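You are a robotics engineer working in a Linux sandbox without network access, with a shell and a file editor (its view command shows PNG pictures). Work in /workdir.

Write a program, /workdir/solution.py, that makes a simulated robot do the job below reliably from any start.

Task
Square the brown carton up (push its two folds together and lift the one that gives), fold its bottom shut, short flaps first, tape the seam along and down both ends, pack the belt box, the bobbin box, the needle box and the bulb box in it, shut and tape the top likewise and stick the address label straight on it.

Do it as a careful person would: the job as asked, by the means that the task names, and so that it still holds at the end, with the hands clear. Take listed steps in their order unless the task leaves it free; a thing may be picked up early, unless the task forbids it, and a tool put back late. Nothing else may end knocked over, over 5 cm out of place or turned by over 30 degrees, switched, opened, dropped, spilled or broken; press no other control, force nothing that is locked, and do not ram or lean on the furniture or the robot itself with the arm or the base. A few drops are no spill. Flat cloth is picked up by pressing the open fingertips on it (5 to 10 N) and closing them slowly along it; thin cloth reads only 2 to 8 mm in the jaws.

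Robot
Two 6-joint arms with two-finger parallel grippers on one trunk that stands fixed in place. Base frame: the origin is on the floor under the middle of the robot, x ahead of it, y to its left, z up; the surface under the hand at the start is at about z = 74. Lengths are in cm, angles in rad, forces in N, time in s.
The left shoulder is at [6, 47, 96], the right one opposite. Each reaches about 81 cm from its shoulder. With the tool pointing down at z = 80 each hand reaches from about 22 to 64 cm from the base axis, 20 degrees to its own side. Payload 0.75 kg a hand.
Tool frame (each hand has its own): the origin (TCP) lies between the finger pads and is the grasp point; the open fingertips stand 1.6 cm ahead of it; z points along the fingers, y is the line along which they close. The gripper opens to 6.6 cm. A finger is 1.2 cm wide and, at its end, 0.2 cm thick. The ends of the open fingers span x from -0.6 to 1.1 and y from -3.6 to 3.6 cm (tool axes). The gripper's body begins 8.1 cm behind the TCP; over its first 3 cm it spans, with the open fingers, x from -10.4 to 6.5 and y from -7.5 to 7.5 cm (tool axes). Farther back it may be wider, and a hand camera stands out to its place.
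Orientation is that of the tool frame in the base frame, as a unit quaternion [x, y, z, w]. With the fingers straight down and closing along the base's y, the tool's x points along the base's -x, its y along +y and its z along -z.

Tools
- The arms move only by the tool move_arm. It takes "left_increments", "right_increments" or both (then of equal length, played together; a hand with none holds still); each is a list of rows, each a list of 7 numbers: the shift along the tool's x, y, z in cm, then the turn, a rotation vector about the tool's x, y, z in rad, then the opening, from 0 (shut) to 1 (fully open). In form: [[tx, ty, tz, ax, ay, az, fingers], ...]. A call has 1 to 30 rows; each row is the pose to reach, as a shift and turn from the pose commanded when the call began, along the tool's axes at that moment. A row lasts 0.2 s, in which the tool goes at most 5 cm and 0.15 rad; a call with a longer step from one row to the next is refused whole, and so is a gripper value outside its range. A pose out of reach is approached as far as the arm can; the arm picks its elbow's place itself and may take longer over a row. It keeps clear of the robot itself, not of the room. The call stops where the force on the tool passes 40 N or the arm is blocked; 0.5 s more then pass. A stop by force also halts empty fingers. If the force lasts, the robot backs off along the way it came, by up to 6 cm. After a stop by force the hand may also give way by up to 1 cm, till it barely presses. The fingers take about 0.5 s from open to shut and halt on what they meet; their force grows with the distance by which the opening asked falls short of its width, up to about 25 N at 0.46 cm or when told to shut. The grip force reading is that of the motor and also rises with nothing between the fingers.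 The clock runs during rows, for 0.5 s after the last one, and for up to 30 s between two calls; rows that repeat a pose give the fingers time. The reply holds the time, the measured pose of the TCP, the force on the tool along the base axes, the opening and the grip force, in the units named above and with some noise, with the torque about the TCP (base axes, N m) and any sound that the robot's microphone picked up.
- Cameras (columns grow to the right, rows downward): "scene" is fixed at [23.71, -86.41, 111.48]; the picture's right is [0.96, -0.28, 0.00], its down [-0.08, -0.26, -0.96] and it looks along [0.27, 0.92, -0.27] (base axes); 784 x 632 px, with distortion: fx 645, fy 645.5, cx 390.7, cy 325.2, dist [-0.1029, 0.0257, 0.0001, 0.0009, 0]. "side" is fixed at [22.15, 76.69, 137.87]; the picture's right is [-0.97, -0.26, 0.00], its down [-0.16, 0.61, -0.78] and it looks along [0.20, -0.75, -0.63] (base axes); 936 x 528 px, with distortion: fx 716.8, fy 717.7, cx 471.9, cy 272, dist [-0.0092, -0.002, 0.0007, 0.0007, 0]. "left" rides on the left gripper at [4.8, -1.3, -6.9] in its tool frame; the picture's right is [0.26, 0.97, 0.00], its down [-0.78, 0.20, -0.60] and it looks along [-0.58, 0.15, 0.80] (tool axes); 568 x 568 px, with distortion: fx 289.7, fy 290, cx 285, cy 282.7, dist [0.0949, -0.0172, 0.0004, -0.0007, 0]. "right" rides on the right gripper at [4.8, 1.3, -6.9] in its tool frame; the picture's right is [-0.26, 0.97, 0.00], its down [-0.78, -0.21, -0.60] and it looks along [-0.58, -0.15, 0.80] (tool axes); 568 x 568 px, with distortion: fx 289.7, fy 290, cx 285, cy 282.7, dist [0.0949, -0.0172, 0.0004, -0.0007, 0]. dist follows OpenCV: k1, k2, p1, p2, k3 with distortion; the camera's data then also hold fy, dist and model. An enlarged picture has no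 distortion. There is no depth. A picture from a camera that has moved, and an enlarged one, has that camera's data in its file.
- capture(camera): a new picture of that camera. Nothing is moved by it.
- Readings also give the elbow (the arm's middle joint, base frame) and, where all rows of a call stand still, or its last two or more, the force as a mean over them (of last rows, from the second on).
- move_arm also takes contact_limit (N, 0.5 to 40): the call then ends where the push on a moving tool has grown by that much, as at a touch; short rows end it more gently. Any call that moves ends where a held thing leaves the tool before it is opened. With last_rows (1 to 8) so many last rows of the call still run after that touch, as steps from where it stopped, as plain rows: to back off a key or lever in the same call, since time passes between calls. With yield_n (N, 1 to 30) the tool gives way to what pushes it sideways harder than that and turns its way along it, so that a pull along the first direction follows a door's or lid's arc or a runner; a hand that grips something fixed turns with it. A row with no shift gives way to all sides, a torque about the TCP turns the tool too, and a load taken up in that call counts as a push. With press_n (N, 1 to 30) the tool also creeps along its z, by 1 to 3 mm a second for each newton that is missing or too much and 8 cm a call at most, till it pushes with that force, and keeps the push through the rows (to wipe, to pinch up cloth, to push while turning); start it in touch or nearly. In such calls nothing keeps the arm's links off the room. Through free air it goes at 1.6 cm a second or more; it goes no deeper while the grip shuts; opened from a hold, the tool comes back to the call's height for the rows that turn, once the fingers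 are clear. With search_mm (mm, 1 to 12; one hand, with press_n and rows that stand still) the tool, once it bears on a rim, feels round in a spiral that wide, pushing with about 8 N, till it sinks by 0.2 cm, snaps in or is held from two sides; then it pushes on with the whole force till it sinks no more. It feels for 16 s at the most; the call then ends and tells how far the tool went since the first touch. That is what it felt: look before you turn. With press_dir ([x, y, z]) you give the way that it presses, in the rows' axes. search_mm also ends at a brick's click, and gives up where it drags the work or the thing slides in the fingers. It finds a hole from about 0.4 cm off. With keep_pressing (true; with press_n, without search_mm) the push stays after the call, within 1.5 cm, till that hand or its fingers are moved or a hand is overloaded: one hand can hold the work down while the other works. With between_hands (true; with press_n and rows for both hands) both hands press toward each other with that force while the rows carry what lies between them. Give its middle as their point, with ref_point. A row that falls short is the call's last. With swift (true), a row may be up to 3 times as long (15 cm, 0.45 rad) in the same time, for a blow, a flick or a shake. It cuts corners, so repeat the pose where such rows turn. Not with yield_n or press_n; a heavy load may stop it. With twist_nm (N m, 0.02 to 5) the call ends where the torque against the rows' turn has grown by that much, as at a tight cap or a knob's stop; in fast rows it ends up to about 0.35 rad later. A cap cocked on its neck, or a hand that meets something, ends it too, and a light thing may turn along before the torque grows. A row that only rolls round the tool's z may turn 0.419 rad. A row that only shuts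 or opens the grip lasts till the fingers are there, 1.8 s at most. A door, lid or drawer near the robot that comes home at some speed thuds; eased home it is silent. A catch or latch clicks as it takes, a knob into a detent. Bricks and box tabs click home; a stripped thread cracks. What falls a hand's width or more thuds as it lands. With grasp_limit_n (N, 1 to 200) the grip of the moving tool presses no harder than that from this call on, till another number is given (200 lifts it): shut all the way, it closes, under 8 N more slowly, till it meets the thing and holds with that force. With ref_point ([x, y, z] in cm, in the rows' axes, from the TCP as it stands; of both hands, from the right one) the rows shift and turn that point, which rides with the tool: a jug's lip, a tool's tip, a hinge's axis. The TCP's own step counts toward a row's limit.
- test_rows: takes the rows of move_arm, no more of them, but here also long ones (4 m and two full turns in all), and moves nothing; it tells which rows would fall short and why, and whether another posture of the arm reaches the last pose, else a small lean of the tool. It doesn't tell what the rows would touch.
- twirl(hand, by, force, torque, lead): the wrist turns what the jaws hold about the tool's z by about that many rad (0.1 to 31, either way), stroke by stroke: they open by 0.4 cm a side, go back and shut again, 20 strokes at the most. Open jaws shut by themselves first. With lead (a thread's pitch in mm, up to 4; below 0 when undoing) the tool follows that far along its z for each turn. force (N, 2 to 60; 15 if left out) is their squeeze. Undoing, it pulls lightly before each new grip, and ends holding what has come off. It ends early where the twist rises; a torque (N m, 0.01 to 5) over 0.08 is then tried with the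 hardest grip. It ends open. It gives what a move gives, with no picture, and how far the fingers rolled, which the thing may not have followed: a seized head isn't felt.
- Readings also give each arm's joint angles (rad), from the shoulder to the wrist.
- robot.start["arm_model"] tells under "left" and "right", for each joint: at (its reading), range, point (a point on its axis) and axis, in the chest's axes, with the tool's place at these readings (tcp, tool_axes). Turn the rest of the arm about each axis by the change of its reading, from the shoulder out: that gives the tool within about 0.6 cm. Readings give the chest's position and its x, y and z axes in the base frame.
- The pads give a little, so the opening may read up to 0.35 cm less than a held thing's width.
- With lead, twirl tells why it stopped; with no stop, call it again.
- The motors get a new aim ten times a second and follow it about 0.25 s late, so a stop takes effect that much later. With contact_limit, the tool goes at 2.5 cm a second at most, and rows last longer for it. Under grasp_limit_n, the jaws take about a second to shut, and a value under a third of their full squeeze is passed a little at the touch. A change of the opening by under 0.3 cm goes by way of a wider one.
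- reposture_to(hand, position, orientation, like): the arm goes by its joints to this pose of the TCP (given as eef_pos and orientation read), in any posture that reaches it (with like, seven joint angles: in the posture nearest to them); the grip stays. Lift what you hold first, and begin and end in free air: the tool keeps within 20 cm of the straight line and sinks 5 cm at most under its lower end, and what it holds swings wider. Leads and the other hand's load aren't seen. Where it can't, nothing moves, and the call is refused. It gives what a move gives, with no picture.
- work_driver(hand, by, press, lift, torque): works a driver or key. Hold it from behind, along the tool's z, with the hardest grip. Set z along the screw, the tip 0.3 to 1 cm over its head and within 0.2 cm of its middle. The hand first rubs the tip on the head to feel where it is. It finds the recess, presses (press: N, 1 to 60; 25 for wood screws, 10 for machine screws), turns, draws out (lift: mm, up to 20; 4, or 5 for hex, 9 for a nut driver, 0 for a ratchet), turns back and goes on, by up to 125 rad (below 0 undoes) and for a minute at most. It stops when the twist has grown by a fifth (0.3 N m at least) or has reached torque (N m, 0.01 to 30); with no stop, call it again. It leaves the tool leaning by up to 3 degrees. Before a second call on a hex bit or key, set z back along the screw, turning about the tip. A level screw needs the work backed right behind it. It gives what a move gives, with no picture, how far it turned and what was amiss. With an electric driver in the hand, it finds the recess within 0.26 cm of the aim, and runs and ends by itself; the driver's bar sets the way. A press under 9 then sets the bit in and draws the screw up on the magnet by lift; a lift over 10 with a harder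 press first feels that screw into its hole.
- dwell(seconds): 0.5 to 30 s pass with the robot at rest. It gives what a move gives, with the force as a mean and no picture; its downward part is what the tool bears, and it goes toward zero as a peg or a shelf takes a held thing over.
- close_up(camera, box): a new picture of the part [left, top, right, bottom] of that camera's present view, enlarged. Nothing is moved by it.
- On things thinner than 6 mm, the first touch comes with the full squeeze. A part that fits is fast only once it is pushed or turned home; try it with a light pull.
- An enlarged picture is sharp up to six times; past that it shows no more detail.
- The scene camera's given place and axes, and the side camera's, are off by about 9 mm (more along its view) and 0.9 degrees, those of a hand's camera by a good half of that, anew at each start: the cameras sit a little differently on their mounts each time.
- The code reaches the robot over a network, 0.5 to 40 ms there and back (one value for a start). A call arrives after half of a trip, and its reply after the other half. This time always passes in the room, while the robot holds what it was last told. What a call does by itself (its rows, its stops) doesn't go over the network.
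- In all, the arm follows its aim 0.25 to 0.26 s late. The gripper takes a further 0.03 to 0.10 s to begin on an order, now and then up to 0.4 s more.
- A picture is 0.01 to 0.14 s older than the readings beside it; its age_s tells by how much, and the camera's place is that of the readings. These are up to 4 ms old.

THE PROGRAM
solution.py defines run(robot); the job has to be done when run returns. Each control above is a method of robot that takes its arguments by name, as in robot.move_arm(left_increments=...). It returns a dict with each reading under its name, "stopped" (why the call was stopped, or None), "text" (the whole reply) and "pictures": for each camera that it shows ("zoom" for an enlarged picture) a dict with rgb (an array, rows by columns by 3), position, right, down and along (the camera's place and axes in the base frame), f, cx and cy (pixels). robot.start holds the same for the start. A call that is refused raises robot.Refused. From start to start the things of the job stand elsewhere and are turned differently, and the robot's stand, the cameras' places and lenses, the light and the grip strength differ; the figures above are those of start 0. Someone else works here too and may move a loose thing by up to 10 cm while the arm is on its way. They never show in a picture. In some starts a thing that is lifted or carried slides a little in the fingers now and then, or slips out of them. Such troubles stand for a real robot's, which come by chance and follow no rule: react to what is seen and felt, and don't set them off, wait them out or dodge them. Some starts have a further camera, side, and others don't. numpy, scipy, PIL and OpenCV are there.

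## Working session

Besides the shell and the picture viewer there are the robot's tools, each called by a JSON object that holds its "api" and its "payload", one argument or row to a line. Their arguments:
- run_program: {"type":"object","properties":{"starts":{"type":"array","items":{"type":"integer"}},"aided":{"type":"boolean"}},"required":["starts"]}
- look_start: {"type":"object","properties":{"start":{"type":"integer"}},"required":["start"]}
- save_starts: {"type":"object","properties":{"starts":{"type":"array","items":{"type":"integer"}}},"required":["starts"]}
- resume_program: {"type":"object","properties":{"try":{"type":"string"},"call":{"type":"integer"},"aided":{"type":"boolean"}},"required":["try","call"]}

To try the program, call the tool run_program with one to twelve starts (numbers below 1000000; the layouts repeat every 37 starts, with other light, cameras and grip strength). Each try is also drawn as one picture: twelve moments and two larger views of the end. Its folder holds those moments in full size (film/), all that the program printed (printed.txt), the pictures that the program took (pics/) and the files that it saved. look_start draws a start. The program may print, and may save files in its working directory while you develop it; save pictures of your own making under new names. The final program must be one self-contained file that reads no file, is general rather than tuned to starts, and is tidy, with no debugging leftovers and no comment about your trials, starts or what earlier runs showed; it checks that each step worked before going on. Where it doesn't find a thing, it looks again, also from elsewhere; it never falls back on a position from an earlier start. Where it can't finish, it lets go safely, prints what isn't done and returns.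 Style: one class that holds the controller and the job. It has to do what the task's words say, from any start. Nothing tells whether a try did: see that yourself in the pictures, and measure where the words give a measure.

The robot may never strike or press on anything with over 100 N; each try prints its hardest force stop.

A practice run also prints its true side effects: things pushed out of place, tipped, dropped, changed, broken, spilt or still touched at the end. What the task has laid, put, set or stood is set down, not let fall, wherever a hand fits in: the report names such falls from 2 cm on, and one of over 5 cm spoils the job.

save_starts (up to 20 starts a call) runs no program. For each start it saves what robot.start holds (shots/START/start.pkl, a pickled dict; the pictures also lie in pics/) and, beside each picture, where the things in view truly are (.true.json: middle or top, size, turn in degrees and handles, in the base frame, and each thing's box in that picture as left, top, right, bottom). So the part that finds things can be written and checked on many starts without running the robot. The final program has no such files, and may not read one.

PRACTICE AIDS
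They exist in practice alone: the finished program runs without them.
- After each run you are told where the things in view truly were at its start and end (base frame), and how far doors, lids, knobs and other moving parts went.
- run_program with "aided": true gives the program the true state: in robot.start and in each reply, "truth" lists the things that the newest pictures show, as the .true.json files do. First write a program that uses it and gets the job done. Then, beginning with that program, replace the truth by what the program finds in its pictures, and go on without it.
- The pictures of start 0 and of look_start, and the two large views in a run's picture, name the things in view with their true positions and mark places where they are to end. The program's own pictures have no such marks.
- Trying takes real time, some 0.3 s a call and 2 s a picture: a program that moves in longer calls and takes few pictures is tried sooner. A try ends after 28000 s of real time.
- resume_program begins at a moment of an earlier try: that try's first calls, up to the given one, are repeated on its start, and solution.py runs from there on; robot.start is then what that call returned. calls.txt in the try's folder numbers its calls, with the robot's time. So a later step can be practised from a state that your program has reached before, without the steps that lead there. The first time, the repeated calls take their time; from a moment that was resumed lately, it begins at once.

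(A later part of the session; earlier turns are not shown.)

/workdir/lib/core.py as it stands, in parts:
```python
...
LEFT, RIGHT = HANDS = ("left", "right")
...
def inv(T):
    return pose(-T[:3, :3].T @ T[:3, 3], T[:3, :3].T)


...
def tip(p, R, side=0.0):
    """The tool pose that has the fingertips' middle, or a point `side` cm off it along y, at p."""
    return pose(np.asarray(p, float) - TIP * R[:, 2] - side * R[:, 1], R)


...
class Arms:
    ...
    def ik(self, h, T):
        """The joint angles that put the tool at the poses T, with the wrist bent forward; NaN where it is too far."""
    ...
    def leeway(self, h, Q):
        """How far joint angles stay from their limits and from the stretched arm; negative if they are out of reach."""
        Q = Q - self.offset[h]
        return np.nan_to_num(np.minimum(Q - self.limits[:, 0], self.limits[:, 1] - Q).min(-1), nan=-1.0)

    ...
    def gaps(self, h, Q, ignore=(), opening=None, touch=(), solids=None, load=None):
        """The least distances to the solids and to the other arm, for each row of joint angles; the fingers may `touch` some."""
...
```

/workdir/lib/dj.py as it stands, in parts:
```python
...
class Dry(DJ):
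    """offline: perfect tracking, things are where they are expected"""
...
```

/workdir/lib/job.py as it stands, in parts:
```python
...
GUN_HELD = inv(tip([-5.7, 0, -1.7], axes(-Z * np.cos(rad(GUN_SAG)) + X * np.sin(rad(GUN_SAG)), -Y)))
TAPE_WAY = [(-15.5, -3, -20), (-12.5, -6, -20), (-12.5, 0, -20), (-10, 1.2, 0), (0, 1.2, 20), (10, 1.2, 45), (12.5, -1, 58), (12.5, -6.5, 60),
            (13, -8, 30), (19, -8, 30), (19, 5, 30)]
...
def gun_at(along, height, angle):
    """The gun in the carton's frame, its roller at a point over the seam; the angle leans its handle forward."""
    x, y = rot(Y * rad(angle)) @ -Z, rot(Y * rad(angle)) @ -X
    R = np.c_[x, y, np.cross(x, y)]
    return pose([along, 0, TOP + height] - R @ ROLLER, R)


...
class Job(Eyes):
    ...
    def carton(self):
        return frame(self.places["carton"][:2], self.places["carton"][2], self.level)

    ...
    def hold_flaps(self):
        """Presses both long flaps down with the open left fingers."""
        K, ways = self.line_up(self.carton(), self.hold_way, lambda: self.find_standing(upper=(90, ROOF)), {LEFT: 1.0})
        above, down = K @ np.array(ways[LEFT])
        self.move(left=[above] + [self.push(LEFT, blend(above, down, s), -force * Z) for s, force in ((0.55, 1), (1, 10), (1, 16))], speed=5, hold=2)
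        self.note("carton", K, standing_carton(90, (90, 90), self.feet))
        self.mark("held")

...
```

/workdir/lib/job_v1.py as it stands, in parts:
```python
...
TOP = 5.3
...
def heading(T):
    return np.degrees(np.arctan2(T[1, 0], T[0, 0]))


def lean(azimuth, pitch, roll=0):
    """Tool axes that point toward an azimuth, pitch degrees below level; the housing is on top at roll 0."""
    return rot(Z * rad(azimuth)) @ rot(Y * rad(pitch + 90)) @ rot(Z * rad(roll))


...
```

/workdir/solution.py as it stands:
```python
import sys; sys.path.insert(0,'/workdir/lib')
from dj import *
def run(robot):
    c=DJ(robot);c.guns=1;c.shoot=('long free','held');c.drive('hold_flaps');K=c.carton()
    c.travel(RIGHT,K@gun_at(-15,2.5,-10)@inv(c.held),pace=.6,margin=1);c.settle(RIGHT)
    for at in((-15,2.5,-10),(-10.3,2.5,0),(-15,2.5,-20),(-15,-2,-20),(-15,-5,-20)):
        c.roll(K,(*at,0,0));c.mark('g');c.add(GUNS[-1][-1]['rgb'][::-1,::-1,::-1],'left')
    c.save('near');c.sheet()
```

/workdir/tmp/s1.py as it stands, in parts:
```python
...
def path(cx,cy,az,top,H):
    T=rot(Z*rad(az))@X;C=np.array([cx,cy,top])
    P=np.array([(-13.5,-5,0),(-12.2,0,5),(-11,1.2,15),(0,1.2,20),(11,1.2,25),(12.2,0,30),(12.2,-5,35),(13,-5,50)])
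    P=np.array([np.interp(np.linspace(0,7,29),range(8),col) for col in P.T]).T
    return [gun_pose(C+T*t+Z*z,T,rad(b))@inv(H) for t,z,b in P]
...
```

```bash
cd /workdir; sed -n 290,540p lib/job.py
```

```text
        ways = [[way[0] @ grip(u, azimuth, pitch, roll, -2.5)] + [T @ grip(u, azimuth, max(pitch - 2 * k, 5), roll) for k, T in enumerate(way)]
                for pitch in (8, 16) for azimuth in -OWN[h] * np.array([15, 25, 5]) for u in (0, -3) for roll in (OWN[h], -OWN[h])]
        best, room = self.best(ways, lambda way: self.rate(h, way, ("arm", "carton"), opening=0.6),
                               lambda way: self.rate(h, way[:2], touch=("carton",), opening=0.6, solids=self.around(L, lying_carton(skew))))
        return list(inv(L) @ np.array(best)), room

    def stand_up(self):
        """Tips the opened carton onto its top flaps."""
        x = self.places["carton"]
        L, skew = frame(x[:2], x[2]), x[3]
        places = nearby([39, (L @ lying(skew))[1, 3], 90], np.arange(-2, 5, 2), np.arange(-4, 7, 2), np.arange(-10, 11, 10))
        (K, h), room = self.best([(shift(K, Z * UPSIDE_DOWN), h) for K in places for h in HANDS],
                                 lambda o: self.room_for(placed(o[0], standing_carton(skew))) - 0.5,
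                                 lambda o: min(self.bend_way(h, o[0], skew)[1] for h in HANDS),
                                 lambda o: self.tipping_way(o[1], L, o[0], skew)[1])
        self.say("stand at", K[:2, 3], heading(K), h, room)
        self.park(HANDS[h == LEFT])
        L, ways = self.line_up(L, lambda h, L: self.tipping_way(h, L, K, skew), self.find_lying, {h: 0.6})
        way = list(L @ np.array(ways[h]))
        self.move(**{h: way[:2]}, speed=5)
        self.move(grip={h: 0}, hold=2, grasp_limit_n=200)
        self.mark("pinch")
        self.move(**{h: way[2:]}, turn=0.5)
        self.mark("stood")
        self.move(grip={h: 0.6}, hold=1)
        self.move(**{h: shift(way[-1], Z * 6)})
        self.find_standing(K, skew=skew + 5, doubt=10)

    def bend_grips(self, h, K, skew, slant, roll, lift=0):
        """A pinch on a long flap, near the corner that is sharp at first."""
        s, f = OWN[h], rad(skew)
        return K @ tip([s * (6.3 + 7.5 * np.cos(f)), s * (7.5 * np.sin(f) + BOARD / 2), -LEDGE - 3.2 + lift],
                       axes(-Z - X * s * np.tan(rad(slant)), Y * roll))

    def bend_way(self, h, K, skew, goal=None):
        """From above the flap down to it, and on till the carton is bent far past square at the goal."""
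        goal = K if goal is None else goal
        path = [(K, skew, 4.5), (K, skew, 0)] + [(blend(K, goal, s), skew + (BENT - skew) * s, 0) for s in (0.2, 0.4, 0.6, 0.8, 1) if goal is not K]
        ways = [[inv(K) @ self.bend_grips(h, T, f, slant, roll, lift) for T, f, lift in path]
                for slant in (25, 33, 40) for roll in (-OWN[h], OWN[h])]
        return self.pick_way(h, K, ways, ignore=("arm", "carton"), opening=0.5)

    def square_up(self):
        """Pinches both long flaps and pushes the folds on, far past square, so that the carton springs back to square."""
        for attempt in range(4):
            K, skew = self.carton(), self.places["carton"][3]
            if skew > 86:
                return
            goal, room = self.best([shift(T, Z * self.level) for T in nearby([38, -3, 70], np.arange(-3, 7, 3), np.arange(-18, 13, 3), np.arange(-20, 41, 10))],
                                   lambda T: min(self.room_for(placed(blend(K, T, s), standing_carton(skew + (BENT - skew) * s))) for s in (0.5, 1)) - 0.5,
                                   lambda T: self.bend_way(LEFT, K, skew, T)[1], lambda T: self.bend_way(RIGHT, K, skew, T)[1])
            self.say("bend at", goal[:2, 3], heading(goal), room)
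            K, ways = self.line_up(K, lambda h, K: self.bend_way(h, K, skew, goal), lambda: self.find_standing(skew=skew, doubt=4), {LEFT: 0.55, RIGHT: 0.55})
            ways = {h: list(K @ np.array(way)) for h, way in ways.items()}
            self.move(**{h: ways[h][:2] for h in HANDS}, speed=6)
            self.move(grip={LEFT: 0, RIGHT: 0}, hold=2, grasp_limit_n=200)
            self.mark("pinched")
            tips = {h: [apply(T, [0, 0, TIP]) for T in ways[h][1:]] for h in HANDS}
            toward = [unit(a - b) for a, b in zip(tips[LEFT], tips[RIGHT])]
            pushes = {h: [self.push(h, T, -OWN[h] * u * force) for T, u, force in zip(ways[h][1:], toward, (0, 2, 3.5, 5, 7, 10))] for h in HANDS}
            self.move(**{h: pushes[h][1:] for h in HANDS}, speed=5, hold=2)
            self.mark("bent")
            self.say("tips apart", self.tips_apart(), np.linalg.norm(tips[LEFT][-1] - tips[RIGHT][-1]))
            self.call("dwell", seconds=20)
            grips = {h: inv(self.bend_grips(h, goal, BENT, 0, 1)) @ ways[h][-1] for h in HANDS}
            back = {h: [self.bend_grips(h, goal, f, 0, 1) @ grips[h] for f in (120, 105, 90)] for h in HANDS}
            self.move(**back, speed=6, hold=1)
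            self.move(grip={LEFT: 0.55, RIGHT: 0.55}, hold=1)
            self.move(**{h: shift(back[h][-1], Z * 5) for h in HANDS})
            self.find_standing(goal, skew=88, doubt=8)
            self.mark("square")
        raise Stuck("the carton does not stay square")

    def slide_way(self, h, K, goal):
        """A pinch on a short flap, from above it to where the carton is set down."""
        s, steps = OWN[h], [(0, 4.5), (0, 0), (0, 0.8), (0.25, 0.8), (0.5, 0.8), (0.75, 0.8), (1, 0.8), (1, -0.2), (1, 4.5)]
        ways = [[inv(K) @ shift(blend(K, goal, share), Z * z) @ tip([s * HALF[SHORT], 0, HINGE[SHORT] + 4.5], axes(-Z + Y * s * np.tan(rad(slant)), X * roll))
                 for share, z in steps] for slant in (10, 22, 35, 0, -12) for roll in (-s, s)]
        return self.pick_way(h, K, ways, ignore=("arm", "carton"), opening=0.55)

    def slide(self, goal, upper=(0, 0)):
        """Takes the open carton by its two short flaps and carries it just over the table."""
        for attempt in range(7):
            K = self.carton()
            if span(K, goal, 1.3, 0.08) < 1:
                return
            stop = self.best([blend(K, goal, share) for share in (1, 0.7, 0.5, 0.3)],
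                             *[lambda T, h=h: self.slide_way(h, K, T)[1] for h in HANDS], enough=0.8)[0]
            K, ways = self.line_up(K, lambda h, K: self.slide_way(h, K, stop), lambda: self.find_standing(upper=upper), {LEFT: 0.55, RIGHT: 0.55})
            ways = {h: list(K @ np.array(way)) for h, way in ways.items()}
            self.move(**{h: ways[h][:2] for h in HANDS}, speed=6)
            self.move(grip={LEFT: 0, RIGHT: 0}, hold=2, grasp_limit_n=200)
            self.move(**{h: ways[h][2:-1] for h in HANDS}, speed=7, turn=0.45, hold=1)
            self.mark("carried")
            self.move(grip={LEFT: 0.55, RIGHT: 0.55}, hold=1)
            self.move(**{h: shift(self.goal(h), Z * 5) for h in HANDS})
            self.find_standing(stop, upper)
        raise Stuck("the carton could not be moved to its place")

    # ---- shutting and taping

    def short_way(self, h, K):
        ways = [[shift(on_short_flap(h, 0, slant, 1.8), Z * z) for z in (2.8, 0)] + [on_short_flap(h, a, slant) for a in SHORT_STEPS]
                for slant in (9, 13, 17)]
        return self.pick_way(h, K, ways, ignore=("arm", "carton"), opening=0)

    def long_way(self, h, K, start=0):
        way = [on_long_flap(h, K, start, gap) for gap in (4, 2)] + [on_long_flap(h, K, a) for a in np.linspace(start, 90, 8)]
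        return self.pick_way(h, K, [list(inv(K) @ np.array(way))], ignore=("arm", "carton"), opening=0)

    def tape_room(self, K):
        way = [K @ gun_at(*at) @ inv(GUN_HELD) for at in TAPE_WAY]
        return min(self.rate(RIGHT, way, ("arm", "carton", "gun"), opening=0.3, load=gun_spheres(GUN_HELD)),
                   self.rate(LEFT, [on_top(K, 2, 1.3), on_top(K, 2, -6)], ("arm", "carton"), opening=0))

    def work_place(self):
        """Where the hands can shut and tape the carton."""
        K = self.carton()
        places = [shift(T, Z * self.level) for T in nearby([38.5, -9, 145], np.arange(-4.5, 7, 1.5), np.arange(-6, 17, 1.5), np.arange(-15, 26, 5))]
        goal, room = self.best(places, lambda T: self.tape_room(T) - 1, *[lambda T, h=h, way=way: way(h, T)[1] for h in HANDS for way in (self.short_way, self.long_way)],
                               lambda T: min(self.room_for(placed(blend(K, T, s), standing_carton(90, (0, 0), self.feet))) for s in (0.5, 1)),
                               *[lambda T, h=h: self.slide_way(h, T, T)[1] for h in HANDS], enough=1.3)
        self.say("work at", goal[:2, 3], heading(goal), room)
        return goal

    def to_work(self):
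        self.slide(self.work_place())

    def fold(self, K, kind, ways, angles, force):
        """Both hands shut their fingers and follow their ways, pushing two flaps through these angles."""
        self.move(**{h: K @ ways[h][0] for h in HANDS}, grip={LEFT: 0, RIGHT: 0}, hold=1)
        pushes = {h: [self.push(h, K @ T, -(K @ flap(kind, OWN[h] * (1 - 2 * kind), a))[:3, 1] * np.interp(a, [angles[0], 40 + angles[0] / 2, angles[-1]], [0, 2, force]))
                      for T, a in zip(ways[h][2:], angles)] for h in HANDS}
        return self.move(**{h: [K @ ways[h][1]] + pushes[h] for h in HANDS}, speed=6, hold=1)

    def fold_short_flaps(self):
        """Presses both short flaps deep into the carton and holds them there, so that they spring back to level."""
        K, ways = self.line_up(self.carton(), self.short_way, self.find_standing, {LEFT: 0.7, RIGHT: 0.7})
        self.fold(K, SHORT, ways, SHORT_STEPS, 3.5)
        self.mark("short 155")
        self.call("dwell", seconds=20)
        self.move(**{h: [shift(K @ ways[h][i], Z * z) for i, z in ((-2, 0), (-3, 0.3), (-5, 0.8), (-7, 1), (-8, 6))] for h in HANDS})
        self.note("carton", K, standing_carton(90, (90, 0), self.feet))
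        self.mark("short free")

    def fold_long_flaps(self, start=0):
        """Shuts both long flaps and holds them, so that they spring back to a low roof only."""
        K, ways = self.line_up(self.carton(), lambda h, K: self.long_way(h, K, start), lambda: self.find_standing(upper=(90, start)), {LEFT: 0.7, RIGHT: 0.7})
        self.fold(K, LONG, ways, np.linspace(start, 90, 8), 7)
        self.mark("long 90")
        self.call("dwell", seconds=20)
        self.move(**{h: [on_long_flap(h, K, a, gap) for a, gap in ((90, 0.3), (70, 0.5), (50, 1), (45, 3))] for h in HANDS})
        self.note("carton", K, standing_carton(90, (90, ROOF), self.feet))
        self.mark("long free")

    def gun_way(self, h, G):
        """From above the handle down to it; the hand is turned a little where its wrist would be at its stop."""
        ways = [[shift(GUN_GRIP, Z * z) @ pose(np.zeros(3), rot(Z * rad(turn))) for z in (9, 0, 21)] for turn in (0, 2, -2, 4, -4, 6, -6, 8, -8)]
        return self.best(ways, lambda way: self.rate(h, G @ np.array(way), ("arm", "gun", "table"), opening=0.8), enough=0.2)

    def take_gun(self):
        """Lifts the gun by its handle; it swings down in the jaws till the handle's end rests against the palm."""
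        x = self.places["tape gun"]
        G, ways = self.line_up(frame(x[:2], x[2], GUN_HEIGHT), self.gun_way,
                               lambda: self.find_gun([self.look(RIGHT)], self.places["tape gun"], (12, 12, 30)), {RIGHT: 0.8})
        P = G @ self.gun_way(RIGHT, G)[0][1]
        self.move(right=[shift(P, Z * 6), shift(P, Z * 2.5)])
        self.creep(RIGHT, shift(P, Z * 1.2), P)
        self.move(grip={RIGHT: 0}, hold=5, grasp_limit_n=16)
        self.mark("gun grip")
        self.forget("gun")
        self.move(right=shift(P, Z * 21), speed=6, hold=4)
        self.move(grip={RIGHT: 0}, hold=2, grasp_limit_n=200)
        self.held = GUN_HELD
        self.load[RIGHT] = gun_spheres(self.held)
        self.mark("gun up")

    def hold_way(self, h, K):
        ways = [[astride(np.eye(4), height, pitch, turn) for height in (7, 0)] for turn in (0, -8, 8) for pitch in (52, 58)]
        return self.pick_way(h, K, ways, ignore=("arm", "carton"), opening=1)

    def hold_flaps(self):
        """Presses both long flaps down with the open left fingers."""
        K, ways = self.line_up(self.carton(), self.hold_way, lambda: self.find_standing(upper=(90, ROOF)), {LEFT: 1.0})
        above, down = K @ np.array(ways[LEFT])
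        self.move(left=[above] + [self.push(LEFT, blend(above, down, s), -force * Z) for s, force in ((0.55, 1), (1, 10), (1, 16))], speed=5, hold=2)
        self.note("carton", K, standing_carton(90, (90, 90), self.feet))
        self.mark("held")

    def check_gun(self):
        """Measures with the hand's own camera how the gun sits in the jaws."""
        view = dict(self.look(RIGHT), pose=self.mount[RIGHT])

        def held(x):
            return pose(x[:3], rot(rad(x[3:]))) @ GUN_HELD

        x, tally = fit_outline([view, dict(view, colour="red", part=1)], lambda x: placed(held(x), GUN_BODY), [0.4, 0, 0.5, 0, -4, 0],
                               [1, 0.1, 1, 0.7, 8, 0.7], "red or orange", reaches=(60, 40, 24, 14, 8, 5))
        self.held = held(x)
        self.load[RIGHT] = gun_spheres(self.held)
        self.say("gun", x, tally.tolist(), apply(self.held, ROLLER))

    def roll(self, K, *steps, speed=4):
        """Leads the roller through steps of place, height, the gun's angle, and the push along the seam and down."""
        return self.move(right=[self.push(RIGHT, K @ gun_at(along, height, angle) @ inv(self.held), K[:3, 0] * ahead - Z * down, apply(self.held, ROLLER))
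                                for along, height, angle, ahead, down in steps], speed=speed, turn=0.4)

    def hover(self, K, *at):
        self.check_gun()
        self.roll(K, (*at, 0, 0))
        self.settle(RIGHT)

    def tape(self):
        """Rolls the tape up the far end, along the seam and down the near end, and pulls it over the blade."""
        K, wall, top = self.carton(), END + ROLLER_RADIUS, ROLLER_RADIUS
        self.travel(RIGHT, K @ gun_at(-17, -3, -20) @ inv(self.held), pace=0.6, margin=1)
        self.hover(K, -15, -5.5, -20)
        self.mark("before")
        self.roll(K, (-wall, -5.5, -20, 2, 0), (-wall, -5.5, -20, 6, 0))
        self.mark("wall")
        self.roll(K, (-wall, -0.8, -20, 6, 0))
        self.mark("wall up")
        self.roll(K, (-wall, -0.8, -20, 0, 0), (-wall - 0.5, top + 1, -10, 0, 0))
        self.hover(K, -10.3, top + 1, 0)
        self.mark("over")
        self.roll(K, (-10.3, top, 0, 0, 8))
        self.mark("landed")
        self.roll(K, (-2, top, 15, 1, 8))
        self.mark("half")
        self.move(left=[on_top(K, 2, 1.2, 2), on_top(K, 2, -6, 2), self.push(LEFT, on_top(K, 2, -6, 0.3), -12 * Z)], speed=6)
        self.roll(K, (10.3, top, 45, 1, 8))
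        self.mark("top")
        self.roll(K, (10.3, top + 0.7, 45, 0, 0), (wall + 0.7, top + 0.5, 55, 0, 0))
        self.hover(K, wall + 0.7, -1.2, 60)
        self.mark("behind")
        self.roll(K, (wall, -1.2, 60, -6.5, 0))
        self.mark("last")
        self.roll(K, (wall, -6, 60, -6.5, 1))
        self.mark("down")
        self.roll(K, (wall, -6, 50, 0, 0), (14, -7, 30, 0, 0), (19, -7, 30, 0, 0))
        self.mark("cut")
        self.roll(K, (18, 5, 30, 0, 0), speed=8)

    def say(self, *words):
        print(*words)
```

```bash
cd /workdir; cat lib/dj.py; cat lib/dev.py; cat dry.py; cat tmp/g4.py
```

```text
import pickle,os,glob,json,time,traceback,sys
from job import *
import see
np.set_printoptions(precision=1,suppress=True,linewidth=200)
INDEX='/workdir/runs/states.txt'
def draw(v,solids=None,colour=None):
    im=np.ascontiguousarray(v['rgb'][...,::-1]);im[v['hidden']]=im[v['hidden']]*.7
    if colour: im[cv2.Canny((colour_map(v,colour)>.5).astype(np.uint8)*255,50,100)>0]=(255,0,0)
    if solids: im[cv2.Canny(silhouette(v,corners(solids))*255,50,100)>0]=(0,255,0)
    return im
class Shell:
    def __init__(s,start): s.start=start
class DJ(Job):
    shoot=();loud=True;dry=False
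    def __init__(s,robot):
        if 'arm_model' in robot.start and robot.start.get('t',0)<1e-6:
            super().__init__(robot);s.n=0;s.stage=0
        else:
            key=np.r_[robot.start['t']/20,robot.start['left_eef_pos'],robot.start['right_eef_pos']]
            rows=[json.loads(l) for l in open(INDEX)]
            row=min(rows[::-1],key=lambda r:np.abs(np.array(r[1])-key).sum());print('resume',row[0],np.abs(np.array(row[1])-key).sum().round(2))
            s.__dict__.update(pickle.load(open(row[0],'rb')));s.robot=robot;s.last=robot.start;s.limits[5]=-3.034,3.034
        s.shots=[];s.truth={t['name']:t for t in robot.start.get('truth',[])};s.heard=[]
    heard=[]
    def save(s,name):
        if s.dry: return
        if s.lastcall!='move_arm': s.call('dwell',seconds=.5)
        d={k:v for k,v in s.__dict__.items() if k not in('robot','shots','last','truth')}
        path=os.path.abspath(name+'.pkl');pickle.dump(d,open(path,'wb'))
        key=np.r_[s.last['t']/20,s.last['left_eef_pos'],s.last['right_eef_pos']]
        open(INDEX,'a').write(json.dumps([path,key.tolist(),s.n])+'\n');print(f'== {name} #{s.n} t{s.last["t"]:.0f}')
    def call(s,name,**kw):
        s.n+=1;s.lastcall=name;r=super().call(name,**kw)
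        if r.get('pictures'):
            for t in r.get('truth',[]):s.truth[t['name']]=t
        if name=='move_arm':
            extra=[l for l in r['text'].split('\n') if not l.startswith(('left_','right_','chest','t:','stops so far')) and 'joints allow' not in l]
            if extra: print('   !',s.n,str(extra)[:150])
        return r
    def say(s,*w): print('  ',*[round(float(x),2) if isinstance(x,float) else x for x in w])
    def force(s,h): return np.array(s.last[h+'_contact_force'])
    def mark(s,tag,hands=HANDS):
        if len(s.load[RIGHT]) and getattr(s,'guns',0): s.gun_truth(tag)
        elif s.loud: print(tag,'#%d'%s.n,*[f"{h[0]}: tip {s.tip_at(h)} err {s.at(h)[:3,3]-s.goal(h)[:3,3]} F {s.force(h).round(0)} g {s.gap(h)}" for h in hands])
        if s.shoot=='all' or tag in s.shoot: s.snap(tag)
    def gun_truth(s,tag):
        K=s.carton();v=s.look(RIGHT);vl=s.look(LEFT) if s.gap(LEFT)>4 else None;g=s.truth.get('red tape gun');T=s.at(RIGHT)
        est=apply(inv(K)@T@s.held,ROLLER)-Z*TOP
        if not g: print(tag,'roller est',est);return
        def G(x): return T@s.held@pose(x[:3],rot(x[3:]))
        def r(x): return np.r_[apply(G(x),[0,1.5,0])-g['centre'],apply(G(x),[-9.5,0,0])-g['handles'][0],(np.degrees(np.arccos(G(x)[2,2]))-g['tilt'])*.2,(np.abs(G(x)[2,:3])@[15.35,6.25,2.9]*2-np.diff(g['foot_top_z']))*.5,(inv(T)@G(x))[[0,2],1]*4]
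        Gt=G(least_squares(r,np.zeros(6)).x);c=s.truth.get('brown carton inside');Kt=K
        if c: Kt=frame(c['top'][:2],heading(K)+(c['yaw']-heading(K)+90)%180-90,s.level)
        s.true_held=inv(T)@K@inv(Kt)@Gt
        GUNS.append((tag,v,T,Gt,K,Kt,vl));pickle.dump(GUNS,open('guns.pkl','wb'))
        A=inv(Kt)@Gt;print(f'{tag:8s} #{s.n} roller est',est,'true',apply(A,ROLLER)-Z*TOP,'axis',np.degrees(A[[0,2],2]),'b %.0f'%np.degrees(np.arctan2(-A[0,0],-A[2,0])),'K',(inv(K)@Kt)[:2,3],'%.0f'%heading(inv(K)@Kt),'g',s.gap(RIGHT))
    def snap(s,tag,centre=None,size=24):
        if centre is None:
            centre=np.mean([T[:3,3] for n,(T,_) in s.solids.items() if n.startswith('carton')] or [np.r_[s.places['carton'][:2],82]],0)
        v=s.scene_view;uv=project(v,centre);r=size*v['focal'][0]/np.linalg.norm(v['pose'][:3,3]-centre)
        uv=np.clip(uv,[r,r*.85],[783-r,631-r*.85])
        s.truth={};im=s.call('close_up',camera='scene',box=[int(uv[0]-r),int(uv[1]-r*.85),int(uv[0]+r),int(uv[1]+r*.85)])['pictures']['zoom']['rgb']
        s.add(im[...,::-1],tag);s.show(tag)
    def add(s,im,tag):
        im=np.ascontiguousarray(im);cv2.putText(im,f'{tag} #{s.n}',(8,34),0,im.shape[1]/600,(0,255,255),2);s.shots.append(im);cv2.imwrite(f'snap_{len(s.shots):02d}.jpg',im)
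    def develop(s,camera,picture):
        v=super().develop(camera,picture)
        if camera=='scene' and v['rgb'].shape[:2]==(632,784): s.scene_view={k:v[k] for k in('pose','focal','centre')}
        s.views=getattr(s,'views',[])[-0:0];VIEWS.append(v)
        return v
    def show(s,tag=''):
        o=[]
        for n,t in sorted(s.truth.items()):
            if 'now' in t:
                if abs(t['now'])>1.5 and n not in('brown carton back wall','brown carton left wall'): o.append(''.join(w[0] for w in n.split()[2:])+':%.0f'%t['now'])
            elif n=='brown carton':o.append(f"{t.get('centre')}y{t.get('yaw')}t{t.get('tilt')}")
        if o:print('   T',tag,' '.join(o))
    def sheet(s,cols=4,w=400):
        ims=[cv2.resize(i,(w,int(i.shape[0]*w/i.shape[1])),interpolation=cv2.INTER_AREA) for i in s.shots]
        if not ims:return
        H=max(i.shape[0] for i in ims);cols=min(cols,len(ims));M=np.zeros((H*((len(ims)+cols-1)//cols),cols*w,3),np.uint8)
        for k,i in enumerate(ims):M[k//cols*H:k//cols*H+i.shape[0],k%cols*w:k%cols*w+w]=i
        cv2.imwrite('sheet.jpg',M);cv2.imwrite('/workdir/tmp/m.png',M)
    def drive(s,until=None,after=None):
        t0=time.time()
        try:
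            for f in s.stages()[s.stage:]:
                f();s.stage+=1;s.save(f.__name__)
                if after: after(s,f.__name__)
                if f.__name__==until: break
        except Stuck as e:
            print('STUCK',e,[f'{x.name}:{x.lineno}' for x in traceback.extract_tb(sys.exc_info()[2])][1:])
            if not s.dry and hasattr(s,'scene_view'): s.snap('stuck');pickle.dump(VIEWS[-8:],open('stuck_views.pkl','wb'))
        finally: s.sheet();print('real %.0fs'%(time.time()-t0))
VIEWS=[];GUNS=[]

class Dry(DJ):
    """offline: perfect tracking, things are where they are expected"""
    dry=True;loud=False
        s.__dict__.update(pickle.load(open(path,'rb')));s.shots=[];s.truth={};s.worst={};s.limits[5]=-3.034,3.034;s.last={};s.call('dwell')
    def call(s,name,**kw):
        s.n+=1;s.last=dict(s.last,t=0,stopped=None,text='')
        for h in HANDS:
            q=np.zeros(7);q[JOINTS]=s.aim[h]-s.offset[h];s.last[h+'_joint angles']=q;T=s.fk(h,q[JOINTS]);s.last[h+'_eef_pos']=T[:3,3];s.last[h+'_orientation']=Rotation.from_matrix(T[:3,:3]).as_quat()
            s.last[h+'_finger_gap']=s.opening[h]*6.6
        return s.last
    def look(s,camera,*a): return {'camera':camera,'pose':s.at(camera)@s.mount[camera] if camera in HANDS else s.scene_view['pose']}
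    def find(s,name,h,shape,colour,guess,leeway,views,least=0):
        s.places[name]=np.array(guess,float);return s.places[name]
    def mark(s,tag,hands=HANDS):
        g={h[0]+':'+k:round(float(v[0]),1) for h in HANDS for k,v in s.gaps(h,s.aim[h],('carton','table')).items() if v[0]<.3}
        if g: print('   tight',tag,g)
    def sheet(s): pass
    def check_gun(s): pass
    def tips_apart(s): return 38.0 if s.tip_at(RIGHT)[2]<78 else 35.0
    def say(s,*w):
        if s.loud: print('  ',*[round(x,1) if isinstance(x,float) else x for x in w])
import pickle,os
from core import *
np.set_printoptions(precision=2,suppress=True,linewidth=200)
OFF0={'left':rad([-0.84,-0.66,0.18,1.59,0.91,-0.5]),'right':rad([-1.4,-0.12,-0.42,0.7,3.84,-3.76])}
class DevMix:
    n=0
    def __init__(s,robot):
        if 'left' not in robot.start.get('pictures',{}) or 'arm_model' not in robot.start or 'right' not in robot.start['pictures']:
            st=pickle.load(open('/workdir/shots/0/start.pkl','rb'));real=robot.start
            class R: pass
            r=R();r.start=st;super().__init__(r);s.robot=robot
            if 'left_eef_pos' in real: s.last=real
        else: super().__init__(robot)
    def setup(s,state=None,off=True):
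        s.shots=[];s.truth={};s.log=[]
        if state:
            d=pickle.load(open('/workdir/runs/'+state+'.pkl','rb'))
            if 'dq' in d:
                s.offset=d['dq'];s.commanded=d['cmd'];s.aim=d['q'];s.opening=d['open'];s.n=d['n'];s.last=d['last']
            else: d.pop('limits',0);s.__dict__.update(d)
        elif off:
            s.offset=dict(OFF0)
            for h in HANDS:s.resync(h)
        return s
    def save(s,name):
        if isinstance(s.robot,Fake): return
        d={k:v for k,v in s.__dict__.items() if k not in('robot','shots','log')};d['n']=s.n
        d['last']={k:v for k,v in s.last.items() if k!='pictures'}
        pickle.dump(d,open(name+'.pkl','wb'));print('saved',name,'at call',s.n)
    def call(s,name,**kw):
        s.n+=1
        if isinstance(s.robot,Fake):
            s.last=dict(s.last)
            for h in HANDS:
                q=np.zeros(7);q[JOINTS]=s.aim[h]-s.offset[h];s.last[h+'_joint angles']=q;T=s.fk(h,q[JOINTS]);s.last[h+'_eef_pos']=T[:3,3];s.last[h+'_orientation']=Rotation.from_matrix(T[:3,:3]).as_quat()
                if h+'_increments' in kw:
                    a=np.array([[0]*7]+kw[h+'_increments']);step=np.linalg.norm(np.diff(a[:,:3],axis=0),axis=1).max()
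                    tn=max(np.linalg.norm(rotvec(rot(p[3:6]).T@rot(q_[3:6]))) for p,q_ in zip(a,a[1:]))
                    if step>5 or tn>.15: print('DRY: long row',s.n,h,step,tn)
            z={'rgb':np.zeros((10,10,3),np.uint8)}
            return dict(s.last,stopped=None,pictures={k:z for k in('zoom','left','right','side','scene')})
        r=super().call(name,**kw)
        for t in r.get('truth',[]):s.truth[t['name']]=t
        if name=='move_arm':
            extra=[l for l in r['text'].split('\n') if not l.startswith(('left_','right_','chest','t:','stops so far')) and 'joints allow' not in l]
            if extra: print('   !',s.n,str(extra)[:260])
            for h in HANDS:
                if h+'_increments' in kw:
                    s.log.append((h,s.n,s.aim[h].copy(),s.joints(h),s.drift[h].copy()))
                    if np.abs(s.joints(h)-s.aim[h]).max()>.3: print('   joint miss',h,s.joints(h),s.aim[h])
        return r
    def force(s,h): return np.array(s.last[h+'_contact_force'])
    def rep(s,tag='',hands=HANDS):
        if isinstance(s.robot,Fake):
            print(tag,*[f"{h[0]} q{s.aim[h].round(1)} "+str({k:round(float(v[0]),1) for k,v in s.clearance(h,s.aim[h],detail=True).items() if v[0]<2}) for h in hands]);return
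        print(tag,'#%d'%s.n,*[f"{h[0]}: tip {s.tip_at(h).round(1)} err {(s.at(h)[:3,3]-s.goal(h)[:3,3]).round(1)} F {s.force(h).round(0)} g {s.gap(h)}" for h in hands])
    def snap(s,*cams,tag='',quiet=False):
        s.truth={}
        for c in cams or('side','scene'):
            if isinstance(c,str): im=s.call('capture',camera=c)['pictures'][c]['rgb']
            else: im=s.call('close_up',camera=c[0],box=list(c[1]))['pictures']['zoom']['rgb']
            im=np.ascontiguousarray(im[...,::-1]);cv2.putText(im,f'{tag} #{s.n}',(8,30),0,1,(0,255,255),2);s.shots.append(im)
        if not quiet:s.show(tag)
    def show(s,tag=''):
        o=[]
        for n,t in sorted(s.truth.items()):
            if 'now' in t:
                if abs(t['now'])>.6 and n not in('brown carton back wall',): o.append(''.join(w[0] for w in n.split()[2:])+':%g'%t['now'])
            elif n in('brown carton','red tape gun') or ('tape' in n):o.append(f"{n[-6:]}{t.get('centre')}y{t.get('yaw')}t{t.get('tilt')}")
        if o:print('   T',tag,' '.join(o))
    def sheet(s,cols=4,w=400):
        if isinstance(s.robot,Fake): return
        if os.path.exists('/workdir/tmp/m.png'): os.remove('/workdir/tmp/m.png')
        pickle.dump(s.log,open('log.pkl','wb'))
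        ims=[cv2.resize(i,(w,int(i.shape[0]*w/i.shape[1])),interpolation=cv2.INTER_AREA) for i in s.shots]
        if not ims:return
        H=max(i.shape[0] for i in ims);cols=min(cols,len(ims));M=np.zeros((H*((len(ims)+cols-1)//cols),cols*w,3),np.uint8)
        for k,i in enumerate(ims):M[k//cols*H:k//cols*H+i.shape[0],k%cols*w:k%cols*w+w]=i
        cv2.imwrite('/workdir/tmp/m.png',M)
class Dev(DevMix,Arms): pass
class Fake:
    """offline stand-in for the robot"""
    def __init__(s,start=0): s.start=pickle.load(open(f'/workdir/shots/{start}/start.pkl','rb'))
GUN_SPH=np.array([(-13.5,-1.7,0,2),(-10,-1.7,0,2),(3.4,.2,0,6),(13.9,-5.3,1.5,1.7),(13.9,-5.3,-1.5,1.7),(10.5,-3,0,3)])
ROLLER=np.array([13.9,-5.3,0.1])
def gun_pose(roller,T,b):
    x=-Z*np.cos(b)-T*np.sin(b);y=-T*np.cos(b)+Z*np.sin(b);R=np.c_[x,y,np.cross(x,y)]
    return pose(np.asarray(roller,float)-R@ROLLER,R)

def lying(c,default=((47.7,2.2),6)):
    t=c.truth.get('brown carton',{'centre':[*default[0],0],'yaw':default[1]-90});yaw=rad(t['yaw']+90);u=rot([0,0,yaw])@Y;v=rot([0,0,yaw])@X
    M=np.array(t['centre'],float);M[2]=74.2
    return u,v,M+11*u,M-11*u
COR=np.array([(a,b,d) for a in(-11,11) for b in(-7.5,7.5) for d in(-12.65,12.65)])
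def Kof(xy,yaw,tipping,lift=0):
    R=rot(Z*rad(yaw))@rot(Y*rad(tipping))@np.c_[Y,Z,X]
    return pose([*xy,TABLE+lift-(COR@R.T)[:,2].min()],R)
def tr(c,*names):
    for n in names:
        t=c.truth.get('brown carton'+(' '+n if n else ''))
        if t: print('   ',n,{k:v for k,v in t.items() if k in('centre','pivot','axis','now','top','yaw','tilt')})

def lean(az,pitch,roll=0):
    """tool pointing toward azimuth az, pitch deg below horizontal, housing up at roll 0"""
    return rot(Z*rad(az))@rot(Y*rad(pitch+90))@rot(Z*rad(roll))
import sys; sys.path.insert(0,'/workdir/lib')
from dj import *
import job
job.locate=lambda views,shape,colour,guess,leeway,least=0: np.array(guess,float)+np.eye(len(guess))[-2]*9
paths=sys.argv[1:] or sorted(glob.glob('/workdir/tmp/surveys/*.pkl'))
for p in paths:
    print('##',p.split('/')[-1],end=' ');c=Dry(p);c.loud=len(paths)<8;c.drive(os.environ.get('UNTIL'))
import sys; sys.path.insert(0,'/workdir/lib')
from dj import *
np.set_printoptions(precision=2)
D=[d for f in sys.argv[1:] for d in pickle.load(open(f,'rb')) if d[0] not in('gun up','held') and d[6] is not None]
def held(x): return pose(x[:3],rot(rad(x[3:6])))@GUN_HELD
def S(rx=13.9,ry=-3.4): 
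    a,b=np.array([8,5.3,.1]),np.array([rx-1,ry-.6,.1])
    return {**GUN_BODY,'roller':block([rx,ry,.1],[2.2,2.2,4.8]),'run':block((a+b)/2,[4.8,.05,np.linalg.norm(b-a)],axes(b-a,np.cross(b-a,Z)))}
ims=[]
for tag,v,T,Gt,K,Kt,vl in D:
    w=dict(vl,pose=inv(T)@vl['pose']);w.pop('orange',0)
    x,t=fit_outline([w,dict(w,colour='red',part=1)],lambda x:placed(held(x),S()),np.zeros(6),[.6,.1,.6,2,8,2],'red or orange',reaches=(40,24,14,8,5,4))
    sh=lambda y:placed(K@frame(y[:2],y[2]),standing_carton(90,(90,90),0))
    y,u=fit_outline([vl],sh,np.zeros(3),[.7,.7,1.5],'brown',reaches=(16,8,5,4))
    K2=K@frame(y[:2],y[2])
    print(tag,x,t.tolist(),'K',y,u.tolist(),'roller',apply(inv(K)@T@held(x),ROLLER)-Z*TOP,apply(inv(K2)@T@held(x),ROLLER)-Z*TOP,'true',apply(inv(Kt)@Gt,ROLLER)-Z*TOP, 'tilt %.1f %.1f'%(np.degrees((T@held(x))[2,2]),np.degrees(Gt[2,2])))
    ims.append(draw(vl,{**placed(T@held(x),S()),**sh(y)},'red or orange')[::-1,::-1][:400,100:500])
cv2.imwrite('tmp/m.png',np.hstack(ims[:4]))
```

```bash
cd /workdir
cat > tmp/h1.py <<'E'
import sys; sys.path.insert(0,'/workdir/lib')
from dj import *
c=Dry('/workdir/runs/081_start3/hold_flaps.pkl');K=c.carton();print(K[:3,3],heading(K))
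for tl in (3,5):
  c.aim[LEFT]=c.ik(LEFT,K@tip([tl,0,TOP],lean(180,52)))
  print('left',c.aim[LEFT].round(2),c.leeway(LEFT,c.aim[LEFT]))
  for t,b in((-10.3,0),(-5,5),(-3,0),(-3,8),(-2,8),(-2,15),(-1,10)):
    q=c.ik(RIGHT,K@gun_at(t,1.2,b)@inv(GUN_HELD));print(tl,t,b,q.round(2),c.leeway(RIGHT,q).round(2),c.gaps(RIGHT,q)['arm'])
for at in TAPE_WAY:
    q=c.ik(RIGHT,K@gun_at(*at)@inv(GUN_HELD));print(at,q.round(2)*1,c.leeway(RIGHT,q).round(2))
E
sed -i 's/precision=1,suppress/precision=2,suppress/' lib/dj.py; python tmp/h1.py; sed -i 's/precision=2,suppress/precision=1,suppress/' lib/dj.py; cat lib/job_v1.py | sed -n 120,175p
```

```text
[40.   -8.61 86.6 ] 142.7430115763706
left [ 1.14  0.59  1.28 -0.45  0.72  0.75] 0.522393434973975
3 -10.3 0 [ 0.5   0.24  1.16  0.31  1.09 -0.47] 0.77 [10.27]
3 -5 5 [ 0.7   0.14  1.3   0.1   0.99 -0.28] 0.72 [4.32]
3 -3 0 [ 0.67  0.15  1.29  0.19  1.01 -0.3 ] 0.74 [3.14]
3 -3 8 [ 0.79  0.11  1.33 -0.02  0.97 -0.17] 0.7 [1.8]
3 -2 8 [ 0.82  0.11  1.34 -0.04  0.97 -0.14] 0.7 [0.87]
3 -2 15 [ 0.93  0.1   1.37 -0.25  0.96 -0.02] 0.69 [-0.57]
3 -1 10 [ 0.88  0.1   1.35 -0.12  0.97 -0.08] 0.7 [-0.46]
left [ 1.16  0.53  1.38 -0.49  0.69  0.8 ] 0.4911916476036737
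5 -10.3 0 [ 0.5   0.24  1.16  0.31  1.09 -0.47] 0.77 [12.25]
5 -5 5 [ 0.7   0.14  1.3   0.1   0.99 -0.28] 0.72 [6.25]
5 -3 0 [ 0.67  0.15  1.29  0.19  1.01 -0.3 ] 0.74 [5.06]
5 -3 8 [ 0.79  0.11  1.33 -0.02  0.97 -0.17] 0.7 [3.71]
5 -2 8 [ 0.82  0.11  1.34 -0.04  0.97 -0.14] 0.7 [2.75]
5 -2 15 [ 0.93  0.1   1.37 -0.25  0.96 -0.02] 0.69 [1.3]
5 -1 10 [ 0.88  0.1   1.35 -0.12  0.97 -0.08] 0.7 [1.39]
(-15.5, -3, -20) [ 0.19  0.62  0.81  0.7   1.36 -0.62] 0.42
(-12.5, -6, -20) [ 0.24  0.52  1.08  0.72  1.2  -0.7 ] 0.62
(-12.5, 0, -20) [ 0.24  0.54  0.84  0.68  1.36 -0.56] 0.45
(-10, 1.2, 0) [ 0.51  0.23  1.17  0.3   1.09 -0.46] 0.78
(0, 1.2, 20) [ 1.06  0.11  1.37 -0.43  0.99  0.12] 0.72
(10, 1.2, 45) [ 1.56  0.45  1.11 -0.99  1.37  0.44] 0.68
(12.5, -1, 58) [ 1.69  0.7   0.96 -1.16  1.51  0.45] 0.44
(12.5, -6.5, 60) [ 1.7   0.77  1.05 -1.2   1.47  0.59] 0.37
(13, -8, 30) [ 1.48  0.36  1.39 -0.86  1.08  0.66] 0.77
(19, -8, 30) [ 1.58  0.49  1.19 -0.85  1.21  0.67] 0.65
(19, 5, 30) [ 1.58  0.59  0.58 -0.78  1.56  0.3 ] 0.19
        self.call("dwell", seconds=15)
        left, right = (self.goal(h)[:3, :3] for h in HANDS)
        self.move(left=tip(apply(K, [2, 1.3, TOP]), left), right=tip(apply(K, [0, 5.5, TOP + 0.1]), right), speed=4)
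        self.move(left=tip(apply(K, [2, 1.3, TOP - 1.3]), left), right=tip(apply(K, [0, 9, TOP + 6]), right), hold=2)

    def gun_grip(self, G):
        return G @ tip([-6.2, -1.9, -2.3], axes(-Z + X * 0.05, -Y))

    def take_gun(self, G):
        """Lifts the gun by its handle; it swings down in the jaws till the handle's end rests against the palm."""
        P = self.gun_grip(G)
        self.travel(RIGHT, shift(P, Z * 8), opening=0.8)
        self.settle(RIGHT)
        self.move(right=P, hold=1)
        self.move(grip={RIGHT: 0}, hold=4, grasp_limit_n=200)
        self.forget("gun")
        self.move(right=shift(P, Z * 22), speed=6, hold=5)
        held = inv(P) @ turn_about(G, P[:3, 3], G[:3, 1] * rad(GUN_SAG))
        self.load[RIGHT] = np.c_[apply(held, GUN_SPHERES[:, :3]), GUN_SPHERES[:, 3]]
        return held

    def return_gun(self, G):
        P, head = self.gun_grip(G), apply(G, [15, -5.3, -2.9])
        arc = [pose(turn_about(P, head, G[:3, 1] * rad(a))[:3, 3], P[:3, :3]) for a in np.linspace(GUN_SAG, 0, 6)]
        self.travel(RIGHT, shift(arc[0], Z * 3), pace=0.6, margin=1)
        self.settle(RIGHT)
        self.move(right=arc, speed=5, hold=1)
        self.move(grip={RIGHT: 0.8}, hold=2)
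        self.load[RIGHT] = np.zeros((0, 4))
        self.move(right=shift(P, Z * 10))
        self.solids.update(gun_solids(G))

    def tape(self, K, held):
        """Rolls the tape up the far end, along the seam and down the near end, and pulls it over the blade."""
        along, top = K[:3, 0], apply(K, [0, 0, TOP])

        def roll(*points, speed=4):
            self.move(right=[gun_pose(top + along * t + Z * z, along, b) @ inv(held) for t, z, b in points], speed=speed, hold=1)

        self.travel(RIGHT, gun_pose(top - along * 16 - Z * 3, along, 0) @ inv(held), pace=0.6, margin=1)
        self.settle(RIGHT)
        roll((-13, -6, 0), (-9, -6, 0))
        self.mark("wall")
        roll((-9, -1, 0), (-9, 0, 3), (-9, 0.3, 5), (-8, 0, 10), (-6, 0, 15))
        self.mark("edge")
        holding = self.goal(LEFT)
        aside = tip(apply(K, [-1, -6, TOP - 1.3]), lean(-90, 30))
        self.move(left=[shift(holding, Z * 2.5), shift(aside, Z * 2.5), aside])
        roll((0, 0, 25), (10, 0, 45))
        self.mark("top")
        roll((10.7, -0.3, 52), (9.5, -1.2, 58), (7.5, -2, 60), (7.5, -6, 60))
        self.mark("down")
        roll((11, -6.5, 50), (12, -8, 30), (18, -8, 30))
        self.mark("cut")
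        roll((18, 6, 30), speed=8)
        self.move(left=shift(self.goal(LEFT), Z * 6))
```

```bash
cd /workdir; cat runs/059_start0/solution.py; echo ------; cat runs/060_start0/solution.py
```

```text
import sys; sys.path.insert(0,'/workdir/lib')
from job0 import *
SC=('scene',(160,100,700,600));SD=('side',(350,0,750,300))
def run(robot):
    c=Dev(robot).setup('058_start0/back')
    try: job(c)
    finally: c.sheet(4,400)
def job(c):
    K0=frame((41.8,-7.5),147,86.6);K1=frame((38,-2),180,95);K2=frame((39,2),180,79.3)
    F=pose([0,0,0],rot(Y*np.pi))
    def hands(K,d,gap,force):
        R=axes(Y*np.cos(rad(d))-Z*np.sin(rad(d)),X);n=K[:3,1];az=np.degrees(np.arctan2(-n[1],-n[0]))
        o={LEFT:K@tip(-Y*(8.2+gap)+X*1-Z*.5,R),RIGHT:tip(apply(K,Y*(8.2+gap)+X*1-Z*.5),lean(90+(az-90)*.25,35))}
        return {h:c.loaded(h,o[h],n*force*s) for h,s in zip(HANDS,(1,-1))}
    def go(way,gap=0,force=8,**k):
        ok=c.move(**{h:[hands(K,d,gap,force)[h] for K,d in way] for h in HANDS},**k);c.rep(ok)
    drop(c,'carton');c.solids['carton']=block(apply(K0,[0,0,-3.7]),[22.7,15.7,18],K0[:3,:3])
    D=38
    for h in HANDS: c.travel(h,hands(K0,D,1,0)[h],opening=float(h==LEFT),margin=1.5)
    c.settle(*HANDS);c.snap(SC,tag='in');c.save('in');c.rep()
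    go([(K0,D)],force=0,speed=4);go([(K0,D)],speed=4,hold=1)
    go([(shift(K0,Z*3),D)],speed=6);c.snap(SC,tag='lift')
    go([(blend(shift(K0,Z*3),K1,s),35) for s in(.33,.67,1)]);c.snap(SC,tag='mid')
    for aa in((15,30,45),(60,75,90),(105,120,135),(150,165,180)):
        go([(K1@pose([0,0,0],rot(Y*rad(a))),35*np.cos(rad(a))) for a in aa]);c.snap(SC,tag=str(aa[-1]))
    go([(blend(K1,shift(K2,Z*3),s)@F,-35) for s in(.5,1)]);c.snap(SC,tag='low');print(c.truth.get('brown carton'))
    go([(shift(K2,-Z*.3)@F,-35)],speed=4,hold=1);go([(K2@F,-35)],force=0);go([(K2@F,-35)],force=0,gap=2);c.snap(SC,tag='set');c.save('set')
------
import sys; sys.path.insert(0,'/workdir/lib')
from job0 import *
SC=('scene',(160,160,560,500));SD=('side',(400,100,760,400))
def run(robot):
    c=Dev(robot).setup('059_start0/set')
    try: job(c)
    finally: c.sheet(4,400)
BOX={'needle':((33.5,30.6),2,(7,4,2.4)),'bobbin':((43.8,26.5),-89,(9.5,4.5,2.8)),'belt':((52.2,27.6),-84,(11,5,3)),'bulb':((34.1,22.1),7,(6.8,3.4,3.4))}
def job(c):
    K=frame((39.35,2.5),181,79.3);dry=isinstance(c.robot,Fake)
    drop(c,'carton');c.solids.update(parts(K));c.solids['tray']=block([42.3,26.9,74.6],[30,20,1.2],rot(Z*rad(4)))
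    for n,(p,a,s) in BOX.items(): c.solids['box '+n]=block([*p,74.4+s[2]/2],s,rot(Z*rad(a)))
    def W(h,phi,up=0):
        s=-1 if h==LEFT else 1
        return tip(apply(flap(K,1,s,phi),[0,-.5,5.5])+Z*up,K[:3,:3]@lean(-90*s,55))
    c.move(left=shift(c.goal(LEFT),Z*4+Y*2),right=shift(c.goal(RIGHT),Z*4-Y*2))
    for h in HANDS: c.travel(h,W(h,25,4),opening=0,margin=1.5)
    c.settle(*HANDS)
    c.move(**{h:W(h,25) for h in HANDS});c.rep('in');c.snap(SC,tag='in')
    c.move(**{h:[W(h,f) for f in(0,-25,-50,-75)] for h in HANDS},hold=5);c.rep('out');c.snap(SC,tag='out')
    c.move(**{h:[W(h,-45),W(h,-15),W(h,-10,6)] for h in HANDS});c.snap(SC,SD,tag='free')
    c.solids.update(parts(K,0,-35));c.travel(RIGHT,tip([35,-30,100],lean(30,70)),opening=1);c.save('spread')
    for name,slot,side,e,tilt,floor in(('needle',6.3,1.9,1,24,0),('bobbin',-6.3,1.3,1.6,24,0),('belt',0,1,1.9,0,0),('bulb',0,1.9,1,0,3)):
        p,a,s=BOX[name];B=frame(p,a,74.4+s[2]/2)
        G=tip([e,0,s[2]/2-1.6],lean(0,70));own=c.solids.pop('box '+name);op=min(1,(s[1]+1.8)/6.6)
        print(name,'pick',worst(c,LEFT,[shift(B@G,Z*z) for z in(0,3,8)],opening=op))
        lift=(s[1]*np.sin(rad(tilt))+s[2]*np.cos(rad(tilt)))/2
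        P=K@pose([slot,side,-4.55+floor+lift+.2],rot(Y*rad(-tilt*np.sign(slot)))@rot(Z*np.pi/2))
        print(name,'place',worst(c,LEFT,[shift(P@G,Z*z) for z in(0,3,6,9,12,15,19)],opening=(s[1]+.8)/6.6))
        c.solids['box '+name]=own
        c.travel(LEFT,shift(B@G,Z*5),opening=op,margin=1.5);c.settle(LEFT);c.solids.pop('box '+name)
        c.move(left=B@G,speed=5);c.move(grip={LEFT:0},hold=5,grasp_limit_n=12);c.rep('grip',[LEFT])
        c.move(left=shift(B@G,Z*6));c.load[LEFT]=np.array([[*apply(inv(G),[x,0,0]),2.6] for x in(-s[0]/2+2,0,s[0]/2-2)])
        I=shift(P@G,-K[:3,0]*slot*.3);c.travel(LEFT,shift(I,Z*18),margin=1.5);c.settle(LEFT);c.snap(SD,tag='over');print(c.truth.get(name+' box'),apply(c.at(LEFT)@inv(G),[0,0,0]))
        c.move(left=[shift(I,Z*2),shift(P@G,Z*1),P@G],hold=1);c.rep('down',[LEFT]);c.snap(SD,tag='down');print(c.truth.get(name+' box'),P[:3,3])
        c.move(grip={LEFT:(s[1]+.8)/6.6},hold=2);c.load[LEFT]=np.zeros((0,4));c.move(left=[shift(P@G,Z*2.5),shift(I,Z*5),shift(I,Z*17)]);c.snap('left',tag='up');print(c.truth.get(name+' box'))
        c.solids['box '+name]=block(apply(K,[slot,side,-4.55+floor+s[2]/2]),s,K[:3,:3]@rot(Z*np.pi/2));c.save(name)
```

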